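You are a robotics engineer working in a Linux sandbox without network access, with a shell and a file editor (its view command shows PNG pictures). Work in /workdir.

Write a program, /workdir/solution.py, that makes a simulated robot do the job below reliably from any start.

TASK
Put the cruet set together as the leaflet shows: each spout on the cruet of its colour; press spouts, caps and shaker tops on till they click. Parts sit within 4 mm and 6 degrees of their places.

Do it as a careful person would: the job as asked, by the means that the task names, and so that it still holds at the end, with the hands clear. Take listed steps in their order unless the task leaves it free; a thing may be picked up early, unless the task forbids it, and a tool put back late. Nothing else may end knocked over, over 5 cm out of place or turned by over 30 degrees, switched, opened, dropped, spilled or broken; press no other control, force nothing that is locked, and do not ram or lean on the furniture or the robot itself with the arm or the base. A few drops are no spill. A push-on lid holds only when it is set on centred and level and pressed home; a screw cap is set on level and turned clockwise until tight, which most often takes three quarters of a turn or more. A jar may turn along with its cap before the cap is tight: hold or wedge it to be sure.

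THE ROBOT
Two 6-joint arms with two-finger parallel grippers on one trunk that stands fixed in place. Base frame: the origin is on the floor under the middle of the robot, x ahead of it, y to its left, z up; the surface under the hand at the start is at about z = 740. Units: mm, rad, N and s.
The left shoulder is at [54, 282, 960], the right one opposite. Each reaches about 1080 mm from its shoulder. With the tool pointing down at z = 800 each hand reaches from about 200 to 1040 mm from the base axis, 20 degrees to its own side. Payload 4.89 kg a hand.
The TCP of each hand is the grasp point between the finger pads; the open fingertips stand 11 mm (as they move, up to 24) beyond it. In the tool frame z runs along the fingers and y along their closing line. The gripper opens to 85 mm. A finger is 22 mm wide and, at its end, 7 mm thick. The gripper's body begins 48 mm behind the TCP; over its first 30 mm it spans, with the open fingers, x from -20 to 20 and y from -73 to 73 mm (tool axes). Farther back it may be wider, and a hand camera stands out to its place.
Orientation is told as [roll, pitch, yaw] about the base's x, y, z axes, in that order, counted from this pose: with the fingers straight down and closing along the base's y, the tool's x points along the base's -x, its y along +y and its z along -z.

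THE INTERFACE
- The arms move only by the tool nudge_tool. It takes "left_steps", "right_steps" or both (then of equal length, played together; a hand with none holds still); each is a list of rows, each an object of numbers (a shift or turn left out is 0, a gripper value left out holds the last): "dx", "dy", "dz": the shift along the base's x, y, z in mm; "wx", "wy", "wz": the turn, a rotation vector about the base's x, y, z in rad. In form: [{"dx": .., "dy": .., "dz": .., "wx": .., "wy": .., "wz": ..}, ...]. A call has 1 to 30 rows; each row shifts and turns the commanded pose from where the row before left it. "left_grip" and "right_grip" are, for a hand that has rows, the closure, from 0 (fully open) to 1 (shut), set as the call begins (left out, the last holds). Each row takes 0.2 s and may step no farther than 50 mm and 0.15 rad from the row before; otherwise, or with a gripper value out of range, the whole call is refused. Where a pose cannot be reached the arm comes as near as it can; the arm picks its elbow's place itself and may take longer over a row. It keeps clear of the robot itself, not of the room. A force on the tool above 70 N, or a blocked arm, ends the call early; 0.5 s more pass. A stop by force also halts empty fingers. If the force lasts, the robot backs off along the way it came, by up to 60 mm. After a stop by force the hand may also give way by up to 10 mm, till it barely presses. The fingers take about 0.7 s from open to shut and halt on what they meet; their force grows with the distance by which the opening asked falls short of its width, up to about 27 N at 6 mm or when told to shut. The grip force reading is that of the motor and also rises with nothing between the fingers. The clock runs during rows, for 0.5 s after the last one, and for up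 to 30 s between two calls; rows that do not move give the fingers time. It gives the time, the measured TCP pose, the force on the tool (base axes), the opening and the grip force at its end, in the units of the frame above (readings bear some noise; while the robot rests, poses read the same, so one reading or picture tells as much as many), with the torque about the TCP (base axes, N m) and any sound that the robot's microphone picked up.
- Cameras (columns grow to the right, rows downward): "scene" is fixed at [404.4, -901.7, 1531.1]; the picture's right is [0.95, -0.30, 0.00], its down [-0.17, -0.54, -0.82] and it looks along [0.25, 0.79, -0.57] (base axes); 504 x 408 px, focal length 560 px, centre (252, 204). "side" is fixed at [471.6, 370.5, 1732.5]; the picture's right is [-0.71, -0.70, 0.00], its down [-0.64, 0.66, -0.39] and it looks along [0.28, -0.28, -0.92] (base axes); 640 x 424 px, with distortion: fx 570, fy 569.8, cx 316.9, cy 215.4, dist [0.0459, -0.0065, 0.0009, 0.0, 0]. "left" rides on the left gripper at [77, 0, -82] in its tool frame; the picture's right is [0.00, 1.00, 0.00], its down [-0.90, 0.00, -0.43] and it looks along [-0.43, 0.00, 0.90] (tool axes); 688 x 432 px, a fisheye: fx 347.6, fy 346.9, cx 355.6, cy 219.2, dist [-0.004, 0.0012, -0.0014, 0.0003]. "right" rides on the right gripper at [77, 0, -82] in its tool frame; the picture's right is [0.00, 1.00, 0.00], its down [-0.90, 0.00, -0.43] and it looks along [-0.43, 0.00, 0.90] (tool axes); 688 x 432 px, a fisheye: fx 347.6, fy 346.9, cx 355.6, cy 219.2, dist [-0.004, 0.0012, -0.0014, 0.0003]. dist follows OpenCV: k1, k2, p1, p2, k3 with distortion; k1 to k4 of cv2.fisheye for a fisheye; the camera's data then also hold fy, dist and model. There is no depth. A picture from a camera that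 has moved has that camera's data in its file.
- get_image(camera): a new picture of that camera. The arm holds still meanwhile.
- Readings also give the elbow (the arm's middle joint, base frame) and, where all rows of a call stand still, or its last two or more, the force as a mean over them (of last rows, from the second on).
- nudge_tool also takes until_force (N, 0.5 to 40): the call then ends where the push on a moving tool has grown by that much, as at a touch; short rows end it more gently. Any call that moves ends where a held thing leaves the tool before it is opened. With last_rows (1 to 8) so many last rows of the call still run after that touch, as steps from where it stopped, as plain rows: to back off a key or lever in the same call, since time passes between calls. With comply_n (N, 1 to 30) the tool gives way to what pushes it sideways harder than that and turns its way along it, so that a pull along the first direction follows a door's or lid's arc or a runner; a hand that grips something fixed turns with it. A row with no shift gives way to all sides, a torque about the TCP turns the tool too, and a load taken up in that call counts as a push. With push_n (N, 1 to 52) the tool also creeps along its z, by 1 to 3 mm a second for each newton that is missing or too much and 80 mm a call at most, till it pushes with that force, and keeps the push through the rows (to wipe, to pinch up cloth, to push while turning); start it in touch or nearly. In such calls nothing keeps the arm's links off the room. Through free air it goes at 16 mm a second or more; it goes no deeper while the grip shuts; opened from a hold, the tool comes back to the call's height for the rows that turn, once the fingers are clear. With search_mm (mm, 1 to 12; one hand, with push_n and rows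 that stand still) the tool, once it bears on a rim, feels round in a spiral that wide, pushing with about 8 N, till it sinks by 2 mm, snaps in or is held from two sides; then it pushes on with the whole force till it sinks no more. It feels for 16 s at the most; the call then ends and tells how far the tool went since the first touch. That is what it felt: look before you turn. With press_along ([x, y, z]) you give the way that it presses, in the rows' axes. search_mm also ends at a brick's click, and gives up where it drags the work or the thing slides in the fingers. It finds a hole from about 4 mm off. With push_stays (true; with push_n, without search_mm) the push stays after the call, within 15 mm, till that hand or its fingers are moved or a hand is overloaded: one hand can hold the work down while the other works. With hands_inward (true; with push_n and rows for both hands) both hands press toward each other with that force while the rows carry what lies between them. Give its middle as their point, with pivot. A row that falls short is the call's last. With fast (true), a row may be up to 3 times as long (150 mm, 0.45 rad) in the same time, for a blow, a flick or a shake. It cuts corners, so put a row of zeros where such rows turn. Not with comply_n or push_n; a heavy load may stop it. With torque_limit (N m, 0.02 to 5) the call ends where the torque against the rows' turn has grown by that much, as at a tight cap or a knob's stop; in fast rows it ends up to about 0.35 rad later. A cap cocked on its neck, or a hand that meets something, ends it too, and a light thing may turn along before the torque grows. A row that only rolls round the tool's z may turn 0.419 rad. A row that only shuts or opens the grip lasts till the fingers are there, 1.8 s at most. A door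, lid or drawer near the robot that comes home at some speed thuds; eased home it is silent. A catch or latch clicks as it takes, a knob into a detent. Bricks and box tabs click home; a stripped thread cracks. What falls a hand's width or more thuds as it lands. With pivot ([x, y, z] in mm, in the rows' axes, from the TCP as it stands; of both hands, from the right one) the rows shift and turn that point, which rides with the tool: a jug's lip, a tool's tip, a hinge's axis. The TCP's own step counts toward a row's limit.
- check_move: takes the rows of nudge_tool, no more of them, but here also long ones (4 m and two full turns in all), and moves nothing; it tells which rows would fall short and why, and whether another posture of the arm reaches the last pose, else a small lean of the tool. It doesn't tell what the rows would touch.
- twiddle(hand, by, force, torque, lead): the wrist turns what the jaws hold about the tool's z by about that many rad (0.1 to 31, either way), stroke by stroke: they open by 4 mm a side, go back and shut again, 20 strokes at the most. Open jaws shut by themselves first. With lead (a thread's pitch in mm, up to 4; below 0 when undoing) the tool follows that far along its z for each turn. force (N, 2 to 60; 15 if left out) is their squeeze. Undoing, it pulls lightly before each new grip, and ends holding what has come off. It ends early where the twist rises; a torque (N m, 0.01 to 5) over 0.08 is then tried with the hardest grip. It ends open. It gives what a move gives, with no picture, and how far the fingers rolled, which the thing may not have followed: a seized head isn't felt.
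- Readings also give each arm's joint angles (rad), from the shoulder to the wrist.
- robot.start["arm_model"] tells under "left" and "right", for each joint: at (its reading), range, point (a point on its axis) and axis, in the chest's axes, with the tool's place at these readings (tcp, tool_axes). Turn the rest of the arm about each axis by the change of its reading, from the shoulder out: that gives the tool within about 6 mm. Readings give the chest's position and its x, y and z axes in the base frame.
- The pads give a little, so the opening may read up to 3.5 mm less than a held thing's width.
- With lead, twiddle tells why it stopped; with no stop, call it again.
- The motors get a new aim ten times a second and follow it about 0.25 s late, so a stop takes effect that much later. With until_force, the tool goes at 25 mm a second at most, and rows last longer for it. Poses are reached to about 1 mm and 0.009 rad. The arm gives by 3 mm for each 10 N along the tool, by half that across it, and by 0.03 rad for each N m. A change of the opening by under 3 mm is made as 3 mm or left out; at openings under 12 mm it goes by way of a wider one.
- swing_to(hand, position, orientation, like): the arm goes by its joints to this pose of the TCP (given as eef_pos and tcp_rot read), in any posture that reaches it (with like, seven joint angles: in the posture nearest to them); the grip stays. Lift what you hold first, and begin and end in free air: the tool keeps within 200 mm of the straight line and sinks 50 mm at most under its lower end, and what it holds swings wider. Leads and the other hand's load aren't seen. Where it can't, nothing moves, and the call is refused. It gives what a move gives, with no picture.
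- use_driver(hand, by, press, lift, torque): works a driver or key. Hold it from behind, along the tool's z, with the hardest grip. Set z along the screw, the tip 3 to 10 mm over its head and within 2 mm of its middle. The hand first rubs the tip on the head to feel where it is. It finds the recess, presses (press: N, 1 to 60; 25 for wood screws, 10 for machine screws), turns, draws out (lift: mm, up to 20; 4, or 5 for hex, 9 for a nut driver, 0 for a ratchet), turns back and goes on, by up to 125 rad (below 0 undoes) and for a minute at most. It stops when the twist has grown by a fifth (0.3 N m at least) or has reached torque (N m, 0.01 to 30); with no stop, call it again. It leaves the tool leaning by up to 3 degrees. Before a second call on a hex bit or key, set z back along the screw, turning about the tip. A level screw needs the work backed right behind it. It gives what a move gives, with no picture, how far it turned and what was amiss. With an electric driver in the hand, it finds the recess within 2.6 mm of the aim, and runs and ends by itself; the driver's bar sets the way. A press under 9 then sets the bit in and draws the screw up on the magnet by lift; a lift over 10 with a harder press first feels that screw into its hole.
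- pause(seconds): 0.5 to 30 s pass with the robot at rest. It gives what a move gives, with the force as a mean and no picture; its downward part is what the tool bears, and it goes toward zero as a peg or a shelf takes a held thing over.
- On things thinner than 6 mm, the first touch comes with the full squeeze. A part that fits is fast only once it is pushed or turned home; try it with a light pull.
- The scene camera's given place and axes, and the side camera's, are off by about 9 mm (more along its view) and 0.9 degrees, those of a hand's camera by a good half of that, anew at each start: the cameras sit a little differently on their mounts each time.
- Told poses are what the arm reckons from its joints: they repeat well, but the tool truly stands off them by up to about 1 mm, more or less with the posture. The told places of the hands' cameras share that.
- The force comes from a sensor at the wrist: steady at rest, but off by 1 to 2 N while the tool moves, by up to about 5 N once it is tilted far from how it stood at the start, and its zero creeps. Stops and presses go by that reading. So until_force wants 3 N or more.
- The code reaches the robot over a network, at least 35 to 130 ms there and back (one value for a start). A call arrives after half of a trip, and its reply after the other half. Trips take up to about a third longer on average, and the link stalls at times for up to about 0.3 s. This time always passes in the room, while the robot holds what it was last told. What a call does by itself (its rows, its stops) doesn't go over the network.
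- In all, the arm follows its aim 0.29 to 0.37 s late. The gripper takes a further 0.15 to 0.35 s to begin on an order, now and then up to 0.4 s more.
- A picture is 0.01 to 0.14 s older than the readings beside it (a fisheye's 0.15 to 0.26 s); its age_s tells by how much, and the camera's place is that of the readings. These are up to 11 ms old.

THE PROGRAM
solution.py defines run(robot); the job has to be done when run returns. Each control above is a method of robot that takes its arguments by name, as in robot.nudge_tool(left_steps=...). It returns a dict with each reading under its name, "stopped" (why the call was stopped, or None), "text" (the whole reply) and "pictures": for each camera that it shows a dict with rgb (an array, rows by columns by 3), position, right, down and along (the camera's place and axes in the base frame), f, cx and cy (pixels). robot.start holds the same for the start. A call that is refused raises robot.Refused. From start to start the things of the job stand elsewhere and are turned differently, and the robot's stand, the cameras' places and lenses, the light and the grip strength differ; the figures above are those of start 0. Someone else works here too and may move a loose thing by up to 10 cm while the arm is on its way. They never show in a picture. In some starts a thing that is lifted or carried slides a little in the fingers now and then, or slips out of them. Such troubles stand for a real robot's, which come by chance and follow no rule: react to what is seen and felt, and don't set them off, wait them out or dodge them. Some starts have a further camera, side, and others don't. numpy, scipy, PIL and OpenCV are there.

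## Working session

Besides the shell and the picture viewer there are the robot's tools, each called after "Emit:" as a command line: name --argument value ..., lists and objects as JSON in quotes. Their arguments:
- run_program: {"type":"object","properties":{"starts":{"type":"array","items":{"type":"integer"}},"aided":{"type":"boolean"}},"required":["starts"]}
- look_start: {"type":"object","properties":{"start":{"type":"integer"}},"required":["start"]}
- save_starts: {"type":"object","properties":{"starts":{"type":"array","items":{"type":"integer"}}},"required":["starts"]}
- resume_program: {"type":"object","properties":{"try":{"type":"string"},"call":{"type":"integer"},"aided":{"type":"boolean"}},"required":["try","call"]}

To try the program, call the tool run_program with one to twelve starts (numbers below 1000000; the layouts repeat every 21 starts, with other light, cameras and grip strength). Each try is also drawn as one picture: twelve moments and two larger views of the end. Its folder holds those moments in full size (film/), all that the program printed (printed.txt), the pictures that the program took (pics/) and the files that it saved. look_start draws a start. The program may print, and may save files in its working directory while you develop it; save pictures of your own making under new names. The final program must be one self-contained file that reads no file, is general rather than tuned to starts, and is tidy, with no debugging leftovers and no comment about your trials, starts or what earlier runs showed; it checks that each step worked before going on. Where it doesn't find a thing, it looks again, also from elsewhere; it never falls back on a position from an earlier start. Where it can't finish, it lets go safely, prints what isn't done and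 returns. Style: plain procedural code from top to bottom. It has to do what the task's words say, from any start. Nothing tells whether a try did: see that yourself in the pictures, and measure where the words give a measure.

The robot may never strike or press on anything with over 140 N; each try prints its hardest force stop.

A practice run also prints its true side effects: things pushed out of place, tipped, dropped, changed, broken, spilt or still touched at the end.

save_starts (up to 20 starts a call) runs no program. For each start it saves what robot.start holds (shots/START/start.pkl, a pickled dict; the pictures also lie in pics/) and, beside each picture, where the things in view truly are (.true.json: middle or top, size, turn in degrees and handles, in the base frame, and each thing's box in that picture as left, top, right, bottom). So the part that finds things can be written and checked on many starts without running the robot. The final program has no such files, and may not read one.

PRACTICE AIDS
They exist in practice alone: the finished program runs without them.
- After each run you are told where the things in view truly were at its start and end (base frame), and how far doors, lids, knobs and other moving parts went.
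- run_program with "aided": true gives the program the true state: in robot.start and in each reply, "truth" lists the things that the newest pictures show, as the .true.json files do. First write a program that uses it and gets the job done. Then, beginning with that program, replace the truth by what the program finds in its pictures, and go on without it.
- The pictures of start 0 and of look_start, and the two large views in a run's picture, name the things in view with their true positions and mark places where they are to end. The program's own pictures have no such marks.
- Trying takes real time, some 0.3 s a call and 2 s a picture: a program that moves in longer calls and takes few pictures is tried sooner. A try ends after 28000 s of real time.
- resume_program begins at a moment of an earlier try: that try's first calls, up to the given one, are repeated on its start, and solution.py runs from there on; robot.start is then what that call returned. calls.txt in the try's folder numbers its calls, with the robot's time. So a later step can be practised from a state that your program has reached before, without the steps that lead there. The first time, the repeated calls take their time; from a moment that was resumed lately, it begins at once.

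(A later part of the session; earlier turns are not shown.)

```bash
cd /workdir && sed -n 1,560p solution.py
```

```text
"""Puts the cruet set together in the order of its leaflet, with one arm and that arm's hand camera."""
import cv2
import numpy as np
from scipy.optimize import least_squares, linear_sum_assignment
from scipy.spatial.transform import Rotation

# Heights in the base frame (mm).
TABLE = 740.0
TRAY_FLOOR = TABLE + 4
STAND_FLOOR = TABLE + 12

# The leaflet: the cell of each bottle in the stand, and for each step the part, what carries it and its foot there.
CELLS = {'brown': (-56, 28), 'black': (0, 28), 'blue': (56, 28),
         'yellow': (-56, -28), 'white': (0, -28), 'red': (56, -28)}
SHAKERS, CRUETS = ('black', 'white'), ('brown', 'blue', 'yellow', 'red')
STEPS = ([dict(name=f'short divider {k + 1}', shape='short', on='stand', foot=(x, 0, 12), yaw=np.pi / 2)
          for k, x in enumerate((-28, 28))]
         + [dict(name='long divider', shape='long', on='stand', foot=(0, 0, 12))]
         + [dict(name=f'{c} bottle', shape='bottle', colour=c, on='stand', foot=(*CELLS[c], 12)) for c in SHAKERS]
         + [dict(name=f'{c} shaker top', shape='top', on=f'{c} bottle', foot=(0, 0, 76)) for c in SHAKERS]
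         + [dict(name=f'{c} bottle', shape='bottle', colour=c, on='stand', foot=(*CELLS[c], 12)) for c in CRUETS]
         + [dict(name=f'{c} spout', shape='spout', colour=c, on=f'{c} bottle', foot=(0, 0, 76)) for c in CRUETS]
         + [dict(name=f'{c} spout cap', shape='cap', on=f'{c} spout', foot=(0, 0, 22)) for c in CRUETS])
# Colours as the logarithms of red to green, of blue to green and of brightness to that of the whole picture.
COLOURS = {'black': (0, 0, -0.6), 'white': (0, 0, 0.65), 'brown': (0.33, -0.18, -0.45), 'red': (0.95, -0.06, -0.1),
           'yellow': (0.15, -0.9, 0.35), 'blue': (-0.4, 0.42, 0.1)}
# The hues of the wooden and of the plain parts, and how far the light may change them.
HUES = {'short': (0.48, -0.43, 0.52), 'long': (0.48, -0.43, 0.52), 'top': (0, 0, 0.3), 'cap': (0, 0, 0.3)}
# For each part: the fingertips' height over its foot, its width there, the opening to come with, how deep it goes in.
GRIPS = {'short': (21, 6, 22, 34), 'long': (21, 6, 22, 34), 'bottle': (67, 33.6, 47, 34),
         'top': (1.5, 35.7, 46, 12), 'spout': (1.5, 35.7, 46, 12), 'cap': (1.5, 16, 27, 10)}
DIVIDERS, LIDS = ('short', 'long'), ('top', 'spout', 'cap')
TRAYS = {'teal': ('bottle', 'spout'), 'grey': ('long', 'short', 'top', 'cap')}

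# A shape is a stack of solids (foot, top, half length, half width, corner radius) over the middle of its foot.
SOLIDS = {
    'stand': [(0, 46, 93, 65, 0)],
    'tray': [(0, 12, 130, 150, 18)],
    'easel': [(0, 100, 260, 130, 0), (100, 200, 260, 90, 0), (200, 330, 260, 50, 0)],
    'short': [(0, 34, 56, 3, 0)],
    'long': [(0, 34, 84, 3, 0)],
    'bottle': [(1.3, 59, 23, 23, 2.5), (59, 76.2, 16.6, 16.6, 16.6), (76.2, 88, 12.8, 12.8, 12.8)],
    'spout': [(0, 14.5, 18, 18, 18), (14.5, 22, 8, 8, 8), (22, 31, 4, 4, 4)],
    'top': [(0, 14.5, 18, 18, 18)],
    'cap': [(0, 14.6, 8.1, 8.1, 8.1)],
    'clip': [(0, 10, 6.5, 8.5, 0)],
}
HOLLOWS = {'stand': (12, 60, 81, 53, 0), 'tray': (4, 30, 126, 146, 14)}
# Further level lines (height, half length, half width, corner radius) that show on a shape.
LINES = {'stand': [(46, 81, 53, 0)], 'bottle': [(88, 10.4, 10.4, 10.4)],
         'spout': [(32, 1.3, 1.3, 1.3), (0, 14.3, 14.3, 14.3)], 'top': [(16, 16.6, 16.6, 16.6), (0, 14.3, 14.3, 14.3)],
         'cap': [(16, 6.8, 6.8, 6.8), (0, 4.2, 4.2, 4.2)]}
# The sides of the dividers' notches (place along the divider, foot, top).
NOTCHES = {'short': [(x, 17, 34) for x in (-3.5, 3.5)], 'long': [(x, 0, 17) for x in (-31.5, -24.5, 24.5, 31.5)]}
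# The angles by which a fallen part may be tipped over, and turned about its own axis or, a divider, sloped.
TIPS = {**{divider: [(0, 0), (1.57, 0), (0, 0.33), (1.57, 0.33)] for divider in DIVIDERS},
        'bottle': [(0, 0), (0.4, 0), (1.1, 0), (1.1, 0.78), (1.57, 0), (1.57, 0.78), (1.9, 0)],
        **{lid: [(angle, 0) for angle in (0, 0.7, 1.57, 2.31, np.pi)] for lid in LIDS}}
# The lines by which a shape is first spotted, and those along which its colour is read.
MARKS = {'stand': [(46, 93, 65, 0), (46, 81, 53, 0)], 'tray': [(12, 130, 150, 18)], 'short': [(34, 56, 3, 0)],
         'long': [(34, 84, 3, 0)], 'bottle': [(88, 13.3, 13.3, 13.3), (88, 10.3, 10.3, 10.3)],
         'spout': [(15, 17.8, 17.8, 17.8)], 'top': [(15, 17.5, 17.5, 17.5)], 'cap': [(15, 7.7, 7.7, 7.7)]}
FLAT_MARKS = {'short': [(6, 56, 17, 0)], 'long': [(6, 84, 17, 0)]}
FACES = {'bottle': [(65, 20, 20, 4), (65, 18.5, 18.5, 8), (76.5, 15.3, 15.3, 15.3), (71, 17, 17, 17), (82, 14, 14, 14)],
         'spout': [(16, r, r, r) for r in (11, 13, 15)], 'top': [(16, r, r, r) for r in (5, 11, 14)],
         'cap': [(16, r, r, r) for r in (2, 5)], 'short': [(34, 50, 1, 0)], 'long': [(34, 78, 1, 0)]}
# How well a standing part has to show to be believed, where it is expected and elsewhere.
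NEEDED_SCORES = {'short': (0.22, 0.22), 'long': (0.26, 0.26), 'bottle': (0.17, 0.22),
                 'top': (0.17, 0.28), 'spout': (0.17, 0.28), 'cap': (0.17, 0.31)}
# The turn after which a shape looks the same (0 if it is round).
PERIOD = {'stand': np.pi, 'tray': np.pi, 'short': np.pi, 'long': np.pi, 'bottle': np.pi / 2,
          'spout': 0, 'top': 0, 'cap': 0}

UP = np.array([0.0, 0.0, 1.0])
POINTING_DOWN = np.diag([-1.0, 1.0, -1.0])
PARKING = np.array([320.0, -560.0, 1200.0])
CHEST_CLEARANCE = 260.0
HANDOVER = np.array([450.0, 0.0, 1120.0])
CAMERA_PLACE = np.array([77.0, 0.0, -82.0])
CAMERA_AXES = Rotation.from_euler('xz', [-25.47, 90], degrees=True).as_matrix()

state = {}


def turn(vector):
    return Rotation.from_rotvec(vector).as_matrix()


def spin(yaw):
    return turn([0, 0, yaw])


def heading(yaw):
    return np.array([np.cos(yaw), np.sin(yaw), 0.0])


def yaw_of(axes):
    return np.arctan2(axes[1, 0], axes[0, 0])


def tool_axes(yaw, pitch=0.0, roll=0.0):
    return Rotation.from_euler('xyz', [roll, pitch, yaw]).as_matrix() @ POINTING_DOWN


def at_height(point, z):
    return np.array([point[0], point[1], z], float)


def apart(a, b):
    return np.hypot(a[0] - b[0], a[1] - b[1])


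def fingertip(width):
    """How far the fingertips stand beyond the TCP at this opening."""
    return np.interp(width, [0, 9, 17, 34, 43, 51, 69, 85], [24, 24.6, 24.4, 23.3, 22.4, 20.8, 17, 11])


def hand_boxes(width):
    """The fingers and their links as boxes in the tool frame: (x from, x to, y from, y to, z from, z to)."""
    gap, tip = width / 2, fingertip(width)
    boxes = [(-11.5, 11.5, gap - 0.3, gap + 8, tip - 39, tip + 0.3), (-14, 14, gap + 6, gap + 16, tip - 48, tip - 12),
             (-20, 20, min(gap + 2, 22), gap + 40, -62, tip - 46)]
    return boxes + [(a, b, -d, -c, e, f) for a, b, c, d, e, f in boxes]


def thing(shape, place, axes, **more):
    return dict(shape=shape, place=np.array(place, float), axes=axes, **more)


def upright(item):
    return item['axes'][2, 2] > 0.9


def height_of(shape):
    return SOLIDS[shape][-1][1]


def middle_of(item):
    return item['place'] + item['axes'][:, 2] * height_of(item['shape']) / 2


def radius_of(shape):
    """The radius of a ball round the shape's middle that holds all of it."""
    _, _, a, b, corner = SOLIDS[shape][0]
    return np.hypot(np.hypot(a - corner, b - corner) + corner, height_of(shape) / 2)


def tipped(shape, middle, angle, twist=0.0):
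    """A part that is tipped over by this angle: a divider onto its face, the others about the base's y axis."""
    axes = turn([0, twist, 0]) @ turn([angle, 0, 0]) if shape in DIVIDERS else turn([0, angle, 0]) @ spin(twist)
    return thing(shape, middle - axes[:, 2] * height_of(shape) / 2, axes)


def upside_down(item):
    return dict(item, place=2 * middle_of(item) - item['place'], axes=item['axes'] @ turn([0, np.pi, 0]))


def solid_distance(solid, points):
    foot, top, a, b, radius = solid
    dx, dy, z = np.abs(points[..., 0]) - a + radius, np.abs(points[..., 1]) - b + radius, points[..., 2]
    across = np.hypot(np.maximum(dx, 0), np.maximum(dy, 0)) + np.minimum(np.maximum(dx, dy), 0) - radius
    return np.maximum(across, np.maximum(foot - z, z - top))


def distance_to(item, points):
    """How far points lie outside a thing."""
    points = (points - item['place']) @ item['axes']
    distance = np.min([solid_distance(solid, points) for solid in SOLIDS[item['shape']]], axis=0)
    if item['shape'] in HOLLOWS:
        distance = np.maximum(distance, -solid_distance(HOLLOWS[item['shape']], points))
    return distance


def beside(item, points):
    """How far points lie outside an upright thing, seen from above."""
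    return solid_distance((-np.inf, np.inf, *SOLIDS[item['shape']][0][2:]), (points - item['place']) @ item['axes'])


# ---------------------------------------------------------------- pictures

def with_strong_hues(rgb):
    """A smoothed picture in which a change of hue counts for more than a shadow."""
    grey = rgb.mean(2, keepdims=True, dtype=np.float32)
    return cv2.GaussianBlur(grey, (0, 0), 0.7)[..., None] + 2.5 * cv2.GaussianBlur(rgb - grey, (0, 0), 1.0)


def make_view(picture, tcp, width):
    """A hand camera's picture together with the pose of the tool that it was taken from."""
    told = np.array([picture['right'], picture['down'], picture['along']]).T
    view = dict(picture, tcp=np.array(tcp, float), tool=Rotation.from_matrix(told).as_matrix() @ CAMERA_AXES.T)
    view.update(image=with_strong_hues(picture['rgb']), opening=width)
    return mounted(view, state['mount'])


def mounted(view, mount):
    """The view with the camera's shift and turn on its mount taken into account."""
    return dict(view, eye=view['tcp'] + view['tool'] @ (CAMERA_PLACE + CAMERA_AXES @ mount[:3]),
                axes=view['tool'] @ CAMERA_AXES @ turn(mount[3:]))


def project(view, points):
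    seen = (points - view['eye']) @ view['axes']
    radius = np.hypot(seen[..., 0], seen[..., 1]) + 1e-9
    angle = np.arctan2(radius, seen[..., 2])
    scale = angle * np.polyval([*view['dist'][3::-1], 1], angle ** 2) / radius
    return seen[..., :2] * scale[..., None] * [view['f'], view['fy']] + [view['cx'], view['cy']]


def on_sight(view, point, z):
    """The point at this height that shows at the same pixel as the given one."""
    return view['eye'] + (point - view['eye']) * (z - view['eye'][2]) / (point[2] - view['eye'][2])


def sample(image, pixels):
    flat = pixels.reshape(-1, 2).astype(np.float32)
    grid = np.resize(flat, (len(flat) // 1000 + 1, 1000, 2))
    values = cv2.remap(image, grid, None, cv2.INTER_LINEAR)
    return values.reshape(-1, *image.shape[2:])[:len(flat)].reshape(*pixels.shape[:-1], *image.shape[2:])


def clear_mask(view):
    """1 where the picture shows the room, 0 on its border, outside the lens and on the robot's own fingers."""
    if 'clear' not in view:
        rows, columns = view['rgb'].shape[:2]
        mask = np.zeros((rows, columns), np.uint8)
        cv2.circle(mask, (int(view['cx']), int(view['cy'])), int(view['f'] * 1.02), 1, -1)
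        mask[:4] = mask[-4:] = 0
        mask[:, :4] = mask[:, -4:] = 0
        for box in hand_boxes(view['opening']):
            corners = np.array([[x, y, z] for x in box[:2] for y in box[2:4] for z in box[4:]])
            pixels = project(view, view['tcp'] + corners @ view['tool'].T)
            cv2.fillConvexPoly(mask, cv2.convexHull(np.round(pixels).astype(np.int32)), 0)
        view['clear'] = mask.astype(np.float32)
    return view['clear']


# ---------------------------------------------------------------- fitting shapes to edges

def ring(z, a, b, radius, step):
    """Points round a level rectangle with rounded corners, and the direction of the line at each."""
    pieces = []
    for k, (x, y) in enumerate(((a, b), (b, a), (a, b), (b, a))):
        quarter = spin(k * np.pi / 2).T
        if y > radius:
            points, ways = segment(np.array([x, radius - y, z]), np.array([x, y - radius, z]), step)
            pieces.append((points @ quarter, ways @ quarter))
        if radius > 0:
            count = max(4 if x == radius else 1, int(radius * np.pi / 2 / step))
            angles = (np.arange(count) + 0.5) * np.pi / 2 / count
            c, s = np.cos(angles), np.sin(angles)
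            points = np.c_[x - radius + radius * c, y - radius + radius * s, 0 * c + z]
            pieces.append((points @ quarter, np.c_[-s, c, 0 * c] @ quarter))
    return joined(pieces)


def segment(p, q, step):
    length = np.linalg.norm(q - p)
    along = np.linspace(min(2.5, length / 4), length - min(2.5, length / 4), max(4, int(length / step)))
    way = (q - p) / length
    return p + along[:, None] * way, np.tile(way, (len(along), 1))


def joined(pieces):
    return np.vstack([p for p, _ in pieces]), np.vstack([t for _, t in pieces])


def rims_of(item):
    """Points on the upper and lower rims of a thing's solids."""
    points = joined([ring(z, *solid[2:], 4) for solid in SOLIDS[item['shape']] for z in solid[:2]])[0]
    return item['place'] + points @ item['axes'].T


def in_sight(view, item, points, others):
    """Which of these points on a thing are hidden neither by itself, nor by other things, nor by the fingers."""
    rays = (view['eye'] - points) / np.linalg.norm(view['eye'] - points, axis=1)[:, None]
    way = (points[:, None] + rays[:, None] * np.r_[1:12:1.5, 12:150:3.5][:, None]).astype(np.float32)
    keep = (sample(clear_mask(view), project(view, points)) > 0.99) & (distance_to(item, way).min(1) > -0.15)
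    sight = (view['eye'] - middle_of(item)) / np.linalg.norm(view['eye'] - middle_of(item))
    for other in others:
        aside = np.linalg.norm(np.cross(middle_of(other) - middle_of(item), sight))
        if keep.any() and aside < radius_of(item['shape']) + radius_of(other['shape']):
            keep[keep] = distance_to(other, way[keep][:, 1:]).min(1) > 0.7
    return keep


def outline(view, item, others=(), step=2.0):
    """The edges of a thing that the view can show: points and directions in the thing's own frame."""
    eye = (view['eye'] - item['place']) @ item['axes']
    pieces = [ring(*line, step) for line in LINES.get(item['shape'], [])]
    slant = np.hypot(*eye[:2]) / np.linalg.norm(eye)
    angles = np.linspace(0, 2 * np.pi, 180, endpoint=False) + 0.01
    normals = np.c_[np.cos(angles), np.sin(angles)]
    foot, _, *size = SOLIDS[item['shape']][0]
    pieces.append(ring(foot, *size, step))
    for foot, top, a, b, radius in SOLIDS[item['shape']]:
        pieces.append(ring(top, a, b, radius, step))
        wall = np.sign(normals) * [a - radius, b - radius] + radius * normals
        facing = ((eye[:2] - wall) * normals).sum(1) > 0
        if slant > 0.2:
            pieces += [segment(np.r_[xy, foot], np.r_[xy, top], step / slant)
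                       for xy in wall[facing != np.roll(facing, 1)]]
    if not upright(item):
        pieces += [segment(np.array([x, y, foot]), np.array([x, y, top]), step / 2)
                   for x, foot, top in NOTCHES.get(item['shape'], []) for y in (-3, 3)]
    points, ways = joined(pieces)
    keep = in_sight(view, item, item['place'] + points @ item['axes'].T, others)
    return points[keep], ways[keep]


def pixels_and_normals(view, points, ways):
    pixels = project(view, points)
    along = project(view, points + 0.3 * ways) - pixels
    along /= np.linalg.norm(along, axis=-1, keepdims=True) + 1e-9
    return pixels, along[..., ::-1] * [1, -1]


def edge_strength(before, after):
    """From 0 to 1: how clear a step between two colours is."""
    step = np.linalg.norm(after - before, axis=-1) / (8 + 0.04 * np.linalg.norm(after + before, axis=-1))
    return step / (1 + step)


def nearest_edges(view, points, ways, reach):
    """For each point of an outline the best edge within reach (pixels): its pixel, normal and strength."""
    pixels, normals = pixels_and_normals(view, points, ways)
    offsets = np.arange(-reach - 1, reach + 1.01, 0.5)
    line = pixels[:, None] + offsets[:, None] * normals[:, None]
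    along = (normals[:, ::-1] * [1, -1])[:, None]
    profile = sum(sample(view['image'], line + k * along) for k in (-1.2, 0, 1.2)) / 3
    slope = np.linalg.norm(profile[:, 2:] - profile[:, :-2], axis=2)
    peaks = (slope[:, 1:-1] >= slope[:, :-2]) & (slope[:, 1:-1] >= slope[:, 2:])
    strength = edge_strength(profile[:, :-4], profile[:, 4:]) * peaks
    best = np.argmax(strength * np.exp(-(offsets[2:-2] / reach) ** 2), axis=1)
    each = np.arange(len(points))
    a, b, c = (slope[each, best + k] for k in range(3))
    offset = offsets[best + 2] + 0.5 * np.clip((a - c) / (2 * (a - 2 * b + c) - 1e-6), -0.5, 0.5)
    return pixels + offset[:, None] * normals, normals, strength[each, best]


def edge_score(view, item, points, ways, shifts=np.zeros(3), gap=1.0):
    """How well a thing's outline, or each shifted copy of it, lies on edges: on the whole and on its weakest side."""
    pixels, normals = pixels_and_normals(view, item['place'] + shifts[..., None, :] + points @ item['axes'].T,
                                         ways @ item['axes'].T)
    along = normals[..., ::-1] * [1, -1]
    image = view['image']
    across = edge_strength(sample(image, pixels - gap * normals), sample(image, pixels + gap * normals))
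    grain = edge_strength(sample(image, pixels - gap * along), sample(image, pixels + gap * along))
    scores = (across - grain) * sample(clear_mask(view), pixels)
    half = np.r_[SOLIDS[item['shape']][0][2:4], height_of(item['shape']) / 2]
    x, y = np.delete(points / half - UP, np.abs(item['axes'][2]).argmax(), axis=1).T
    sides = np.argmax([x, -x, 0.99 * y, -0.99 * y], axis=0)
    means = [scores[..., sides == k].mean(-1) for k in range(4) if (sides == k).sum() >= 4]
    return 0.6 * scores.mean(-1) + 0.4 * np.min(means + [scores.mean(-1)], axis=0)


def fit(views, item, spread, others=(), frame=np.eye(3), reaches=(4, 2.5, 1.5)):
    """Lays a thing onto the edges in the views. spread: how far it may shift along and turn about the frame's axes."""
    spread = np.array(spread, float)
    free = spread > 0
    pivot = item.get('pivot', middle_of(item))

    def posed(x):
        change = np.zeros(6)
        change[free] = x * spread[free]
        rotation = turn(frame @ change[3:])
        return pivot + frame @ change[:3] + rotation @ (item['place'] - pivot), rotation @ item['axes']

    outlines = [(view, *outline(view, item, others)) for view in views]
    outlines = [(view, points, ways) for view, points, ways in outlines if len(points) >= 12]
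    if not outlines:
        return dict(item, score=0.0, count=0)
    x = np.zeros(free.sum())
    for reach in reaches:
        p, r = posed(x)
        edges, normals, strength = map(np.concatenate, zip(*[nearest_edges(view, p + points @ r.T, ways @ r.T, reach)
                                                             for view, points, ways in outlines]))

        def misses(y):
            q, s = posed(y)
            pixels = np.vstack([project(view, q + points @ s.T) for view, points, _ in outlines])
            return ((pixels - edges) * normals).sum(1)
        now = misses(x)
        slopes = np.array([misses(x + 1e-3 * e) - now for e in np.eye(len(x))]).T / 1e-3
        for _ in range(4):
            weights = strength ** 2 / (1 + (now / (0.3 * reach)) ** 2)
            change = -np.linalg.solve(slopes.T * weights @ slopes + np.eye(len(x)), slopes.T * weights @ now + x)
            x, now = x + change, now + slopes @ change
    found = dict(item, place=posed(x)[0], axes=posed(x)[1], count=len(edges))
    scores = [edge_score(view, found, points, ways) for view, points, ways in outlines]
    return dict(found, score=float(min(scores) - 0.12 * (len(views) - len(outlines))))


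def best_of(items):
    return max(items, key=lambda item: item['score'])


def ranked(items):
    return sorted(items, key=lambda item: -item['score'])


def search(view, item, radius, step, yaws=(0.0,), others=(), stretch=1):
    """The pose near this one, shifted and turned on the level, whose outline lies best on the edges."""
    grid = np.arange(-int(stretch * radius / step), int(stretch * radius / step) + 1) * step
    shifts = np.array([[x, y, 0] for x in grid for y in grid if np.hypot(x / stretch, y) <= radius + 1e-6])
    shifts = shifts @ spin(yaw_of(item['axes'])).T
    gap = max(1.0, 0.7 * step * view['f'] / np.linalg.norm(view['eye'] - item['place']))
    best = dict(item, score=-1.0)
    for yaw in yaws:
        turned = dict(item, place=middle_of(item) + spin(yaw) @ (item['place'] - middle_of(item)),
                      axes=spin(yaw) @ item['axes'])
        points, ways = outline(view, turned, others, step=5.0 if item['shape'] in HOLLOWS else 2.5)
        if len(points) >= 10:
            scores = edge_score(view, turned, points, ways, shifts, gap)
            if scores.max() > best['score']:
                best = dict(turned, place=turned['place'] + shifts[scores.argmax()], score=scores.max())
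    return best


def measure(view, item, radius=2, others=(), yaws=(0.0,)):
    """Finds a thing again within the radius of where it was, at the same height."""
    found = search(view, item, radius, 1.0 if radius < 8 else 2.0, yaws, others)
    return fit([view], found, [2, 2, 0, 0, 0, 0.05 if PERIOD[item['shape']] else 0], others)


def refined(views, item, others):
    """The best fit that is reached from this one by steps of turning and shifting it."""
    spread, shape = [5, 5, 5, 0.15, 0.15, 0.15], item['shape']
    for _ in range(3):
        guesses = []
        for change in np.vstack([np.eye(6), -np.eye(6)]):
            middle = middle_of(item) + 0.22 * radius_of(shape) * item['axes'] @ change[:3]
            axes = item['axes'] @ turn(0.35 * change[3:])
            guess = dict(item, place=middle - axes[:, 2] * height_of(shape) / 2, axes=axes)
            guesses.append(fit(views, guess, spread, others, reaches=(9, 6, 4)))
        best = best_of(fit(views, guess, spread, others) for guess in ranked(guesses)[:3])
        if best['score'] < item['score'] + 0.01:
            break
        item = best
    return item


def fit_mount(views, stand):
    """The camera's shift and turn on its mount, from views of the stand. Also gives the median miss in pixels."""
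    x = np.r_[state['mount'], np.zeros(4)]
    spread = np.r_[4, 4, 8, 0.01, 0.01, 0.01, 30, 30, 0.5, 0.3]

    def posed(y, lift=0):
        return dict(stand, place=stand['place'] + y[6:9] + lift * UP, axes=spin(y[9]) @ stand['axes'])

    def misses(y):
        p, r = posed(y)['place'], posed(y)['axes']
        return np.concatenate([((project(mounted(view, y[:6]), p + points @ r.T) - edges) * normals).sum(1) * strength
                               for view, (points, edges, normals, strength) in zip(views, outlines)] + [y / spread])

    for lifts, radius, yaws in ((np.arange(-16, 17, 4), 16, (-0.03, 0, 0.03)), ([0], 4, [0])):
        outlines = []
        for view in views:
            view = mounted(view, x[:6])
            own = best_of(search(view, posed(x, lift), radius, 2, yaws) for lift in lifts)
            own = fit([view], own, [5, 5, 5, 0.01, 0.01, 0.05])
            points, ways = outline(view, own)
            edges = nearest_edges(view, own['place'] + points @ own['axes'].T, ways @ own['axes'].T, 1.5)
            outlines.append((points, *edges))
        for scale in (5, 0.5):
            x = least_squares(misses, x, x_scale=spread, loss='soft_l1', f_scale=scale).x
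    return x[:6], posed(x), np.median(np.abs(misses(x)))


# ---------------------------------------------------------------- spotting things

def spot(view, shape, centre, half, count, within=None, marks=MARKS):
    """The likeliest poses of a shape on the level of the centre and up to half (mm) to its sides."""
    step = 2.5 if shape in HOLLOWS else 1.5
    size = cv2.getOptimalDFTSize(int(2 * (half + radius_of(shape)) / step))
    grid = (np.arange(size) - size // 2) * step
    level = centre + np.dstack([*np.meshgrid(grid, grid), np.zeros((size, size))])
    pixels = project(view, level + marks[shape][0][0] * UP)
    image = sample(view['image'], pixels)
    slopes = [cv2.Sobel(image, cv2.CV_32F, *order, scale=0.25) for order in ((1, 0), (0, 1))]
    doubled = ((slopes[0] + 1j * slopes[1]) ** 2).sum(2)
    contrast = np.sqrt(np.abs(doubled)) + 1e-3
    strength = contrast / (contrast + 8 + 0.08 * np.linalg.norm(image, axis=2))
    clear = cv2.erode(sample(clear_mask(view), pixels), np.ones((3, 3), np.uint8))
    spectrum = np.fft.fft2(doubled / contrast ** 2 * strength * clear)
    points, ways = joined([ring(*line, step / 2) for line in marks[shape]])
    _, a, b, corner = marks[shape][0]
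    yaws = [0.0] if a == corner else np.arange(0, np.pi, 1.6 * step / max(a, b))
    best, turns = np.full((size, size), -1.0), np.zeros((size, size))
    for yaw in yaws:
        cells = np.round(points @ spin(yaw).T / step).astype(int) % size
        pattern = np.zeros((size, size), np.complex64)
        np.add.at(pattern, (cells[:, 1], cells[:, 0]), -((ways[:, 0] + 1j * ways[:, 1]) * np.exp(1j * yaw)) ** 2)
        scores = np.fft.ifft2(spectrum * np.conj(np.fft.fft2(pattern))).real / len(points)
        turns[scores > best] = yaw
        best = np.maximum(best, scores)
    best[np.abs(level - centre).max(2) > half] = -1
    if within:
        best[beside(within, level) > -9] = -1
    best[~hue_fits(shape, shades_in(view, cv2.blur(sample(view['rgb'], pixels), (3, 3))))] = -1
    found = []
    for _ in range(count):
        cell = np.unravel_index(best.argmax(), best.shape)
        found.append(thing(shape, level[cell], spin(turns[cell]), score=best[cell]))
        best[(np.abs((level - level[cell]) @ found[-1]['axes']) < [max(14, 0.8 * a), max(8, 0.8 * b), 1]).all(2)] = -1
    return found


def shades_in(view, rgb):
    red, green, blue = np.moveaxis(rgb + 1.0, -1, 0)
    brightness = (red + green + blue) / 3 / (np.median(view['rgb'].mean(2)) + 1)
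    return np.log(np.stack([red / green, blue / green, brightness], axis=-1))


def hue_fits(shape, shades):
    red, blue, play = HUES.get(shape, (0, 0, np.inf))
    return np.hypot(shades[..., 0] - red, shades[..., 1] - blue) < play


def shade_gap(shade, other):
    return np.linalg.norm((shade - other) * [1, 1, 0.4], axis=-1)


def shade_of(views, item, others=()):
    """The colour of a thing's upper faces, which mirror the room least, or None if too little of them shows."""
    _, top, *size = SOLIDS[item['shape']][0]
    lines = FACES[item['shape']] if upright(item) else [(share * top, *size) for share in (0.2, 0.4, 0.6)]
    points = item['place'] + joined([ring(*line, 3) for line in lines])[0] @ item['axes'].T
    seen = [(view, points[in_sight(view, item, points, others)]) for view in views]
    shades = [shades_in(view, np.median(sample(view['rgb'], project(view, points)), axis=0))
              for view, points in seen if len(points) >= 8]
    return np.mean(shades, axis=0) if shades else None


def likeness(view, shade):
    """For each pixel: how like this shade it is."""
    gaps = shade_gap(shades_in(view, cv2.GaussianBlur(view['rgb'], (0, 0), 1.0)), shade)
    return np.float32(clear_mask(view) / (1 + (gaps / (0.12 + 0.25 * np.hypot(*shade[:2]))) ** 2))


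def strange_edges(view, items):
    """For each pixel: how clear an edge it shows that belongs to none of these things."""
    mask = clear_mask(view).copy()
    for item in items:
        pixels = np.round(project(view, rims_of(item))).astype(np.int32)
        for piece in pixels[:, None] if item['shape'] == 'tray' else [pixels]:
            cv2.fillConvexPoly(mask, cv2.convexHull(piece), 0)
    steps = [edge_strength(np.roll(view['image'], 1, axis), np.roll(view['image'], -1, axis)) for axis in (0, 1)]
    return np.float32(cv2.erode(mask, np.ones((9, 9), np.uint8)) * np.maximum(*steps) ** 2)


def patch_scores(views, maps, points, size):
    """For points on level square grids: how clearly the maps of all views show a patch there. size is in cells."""
    return np.min([[cv2.GaussianBlur(flat, (0, 0), size) - cv2.GaussianBlur(flat, (0, 0), 2.5 * size)
                    for flat in sample(values, project(view, points))] for view, values in zip(views, maps)], axis=0)

# ---------------------------------------------------------------- moving

def reading(name):
    return np.array(state['reply'][f"{state['hand']}_{name}"], float)
```

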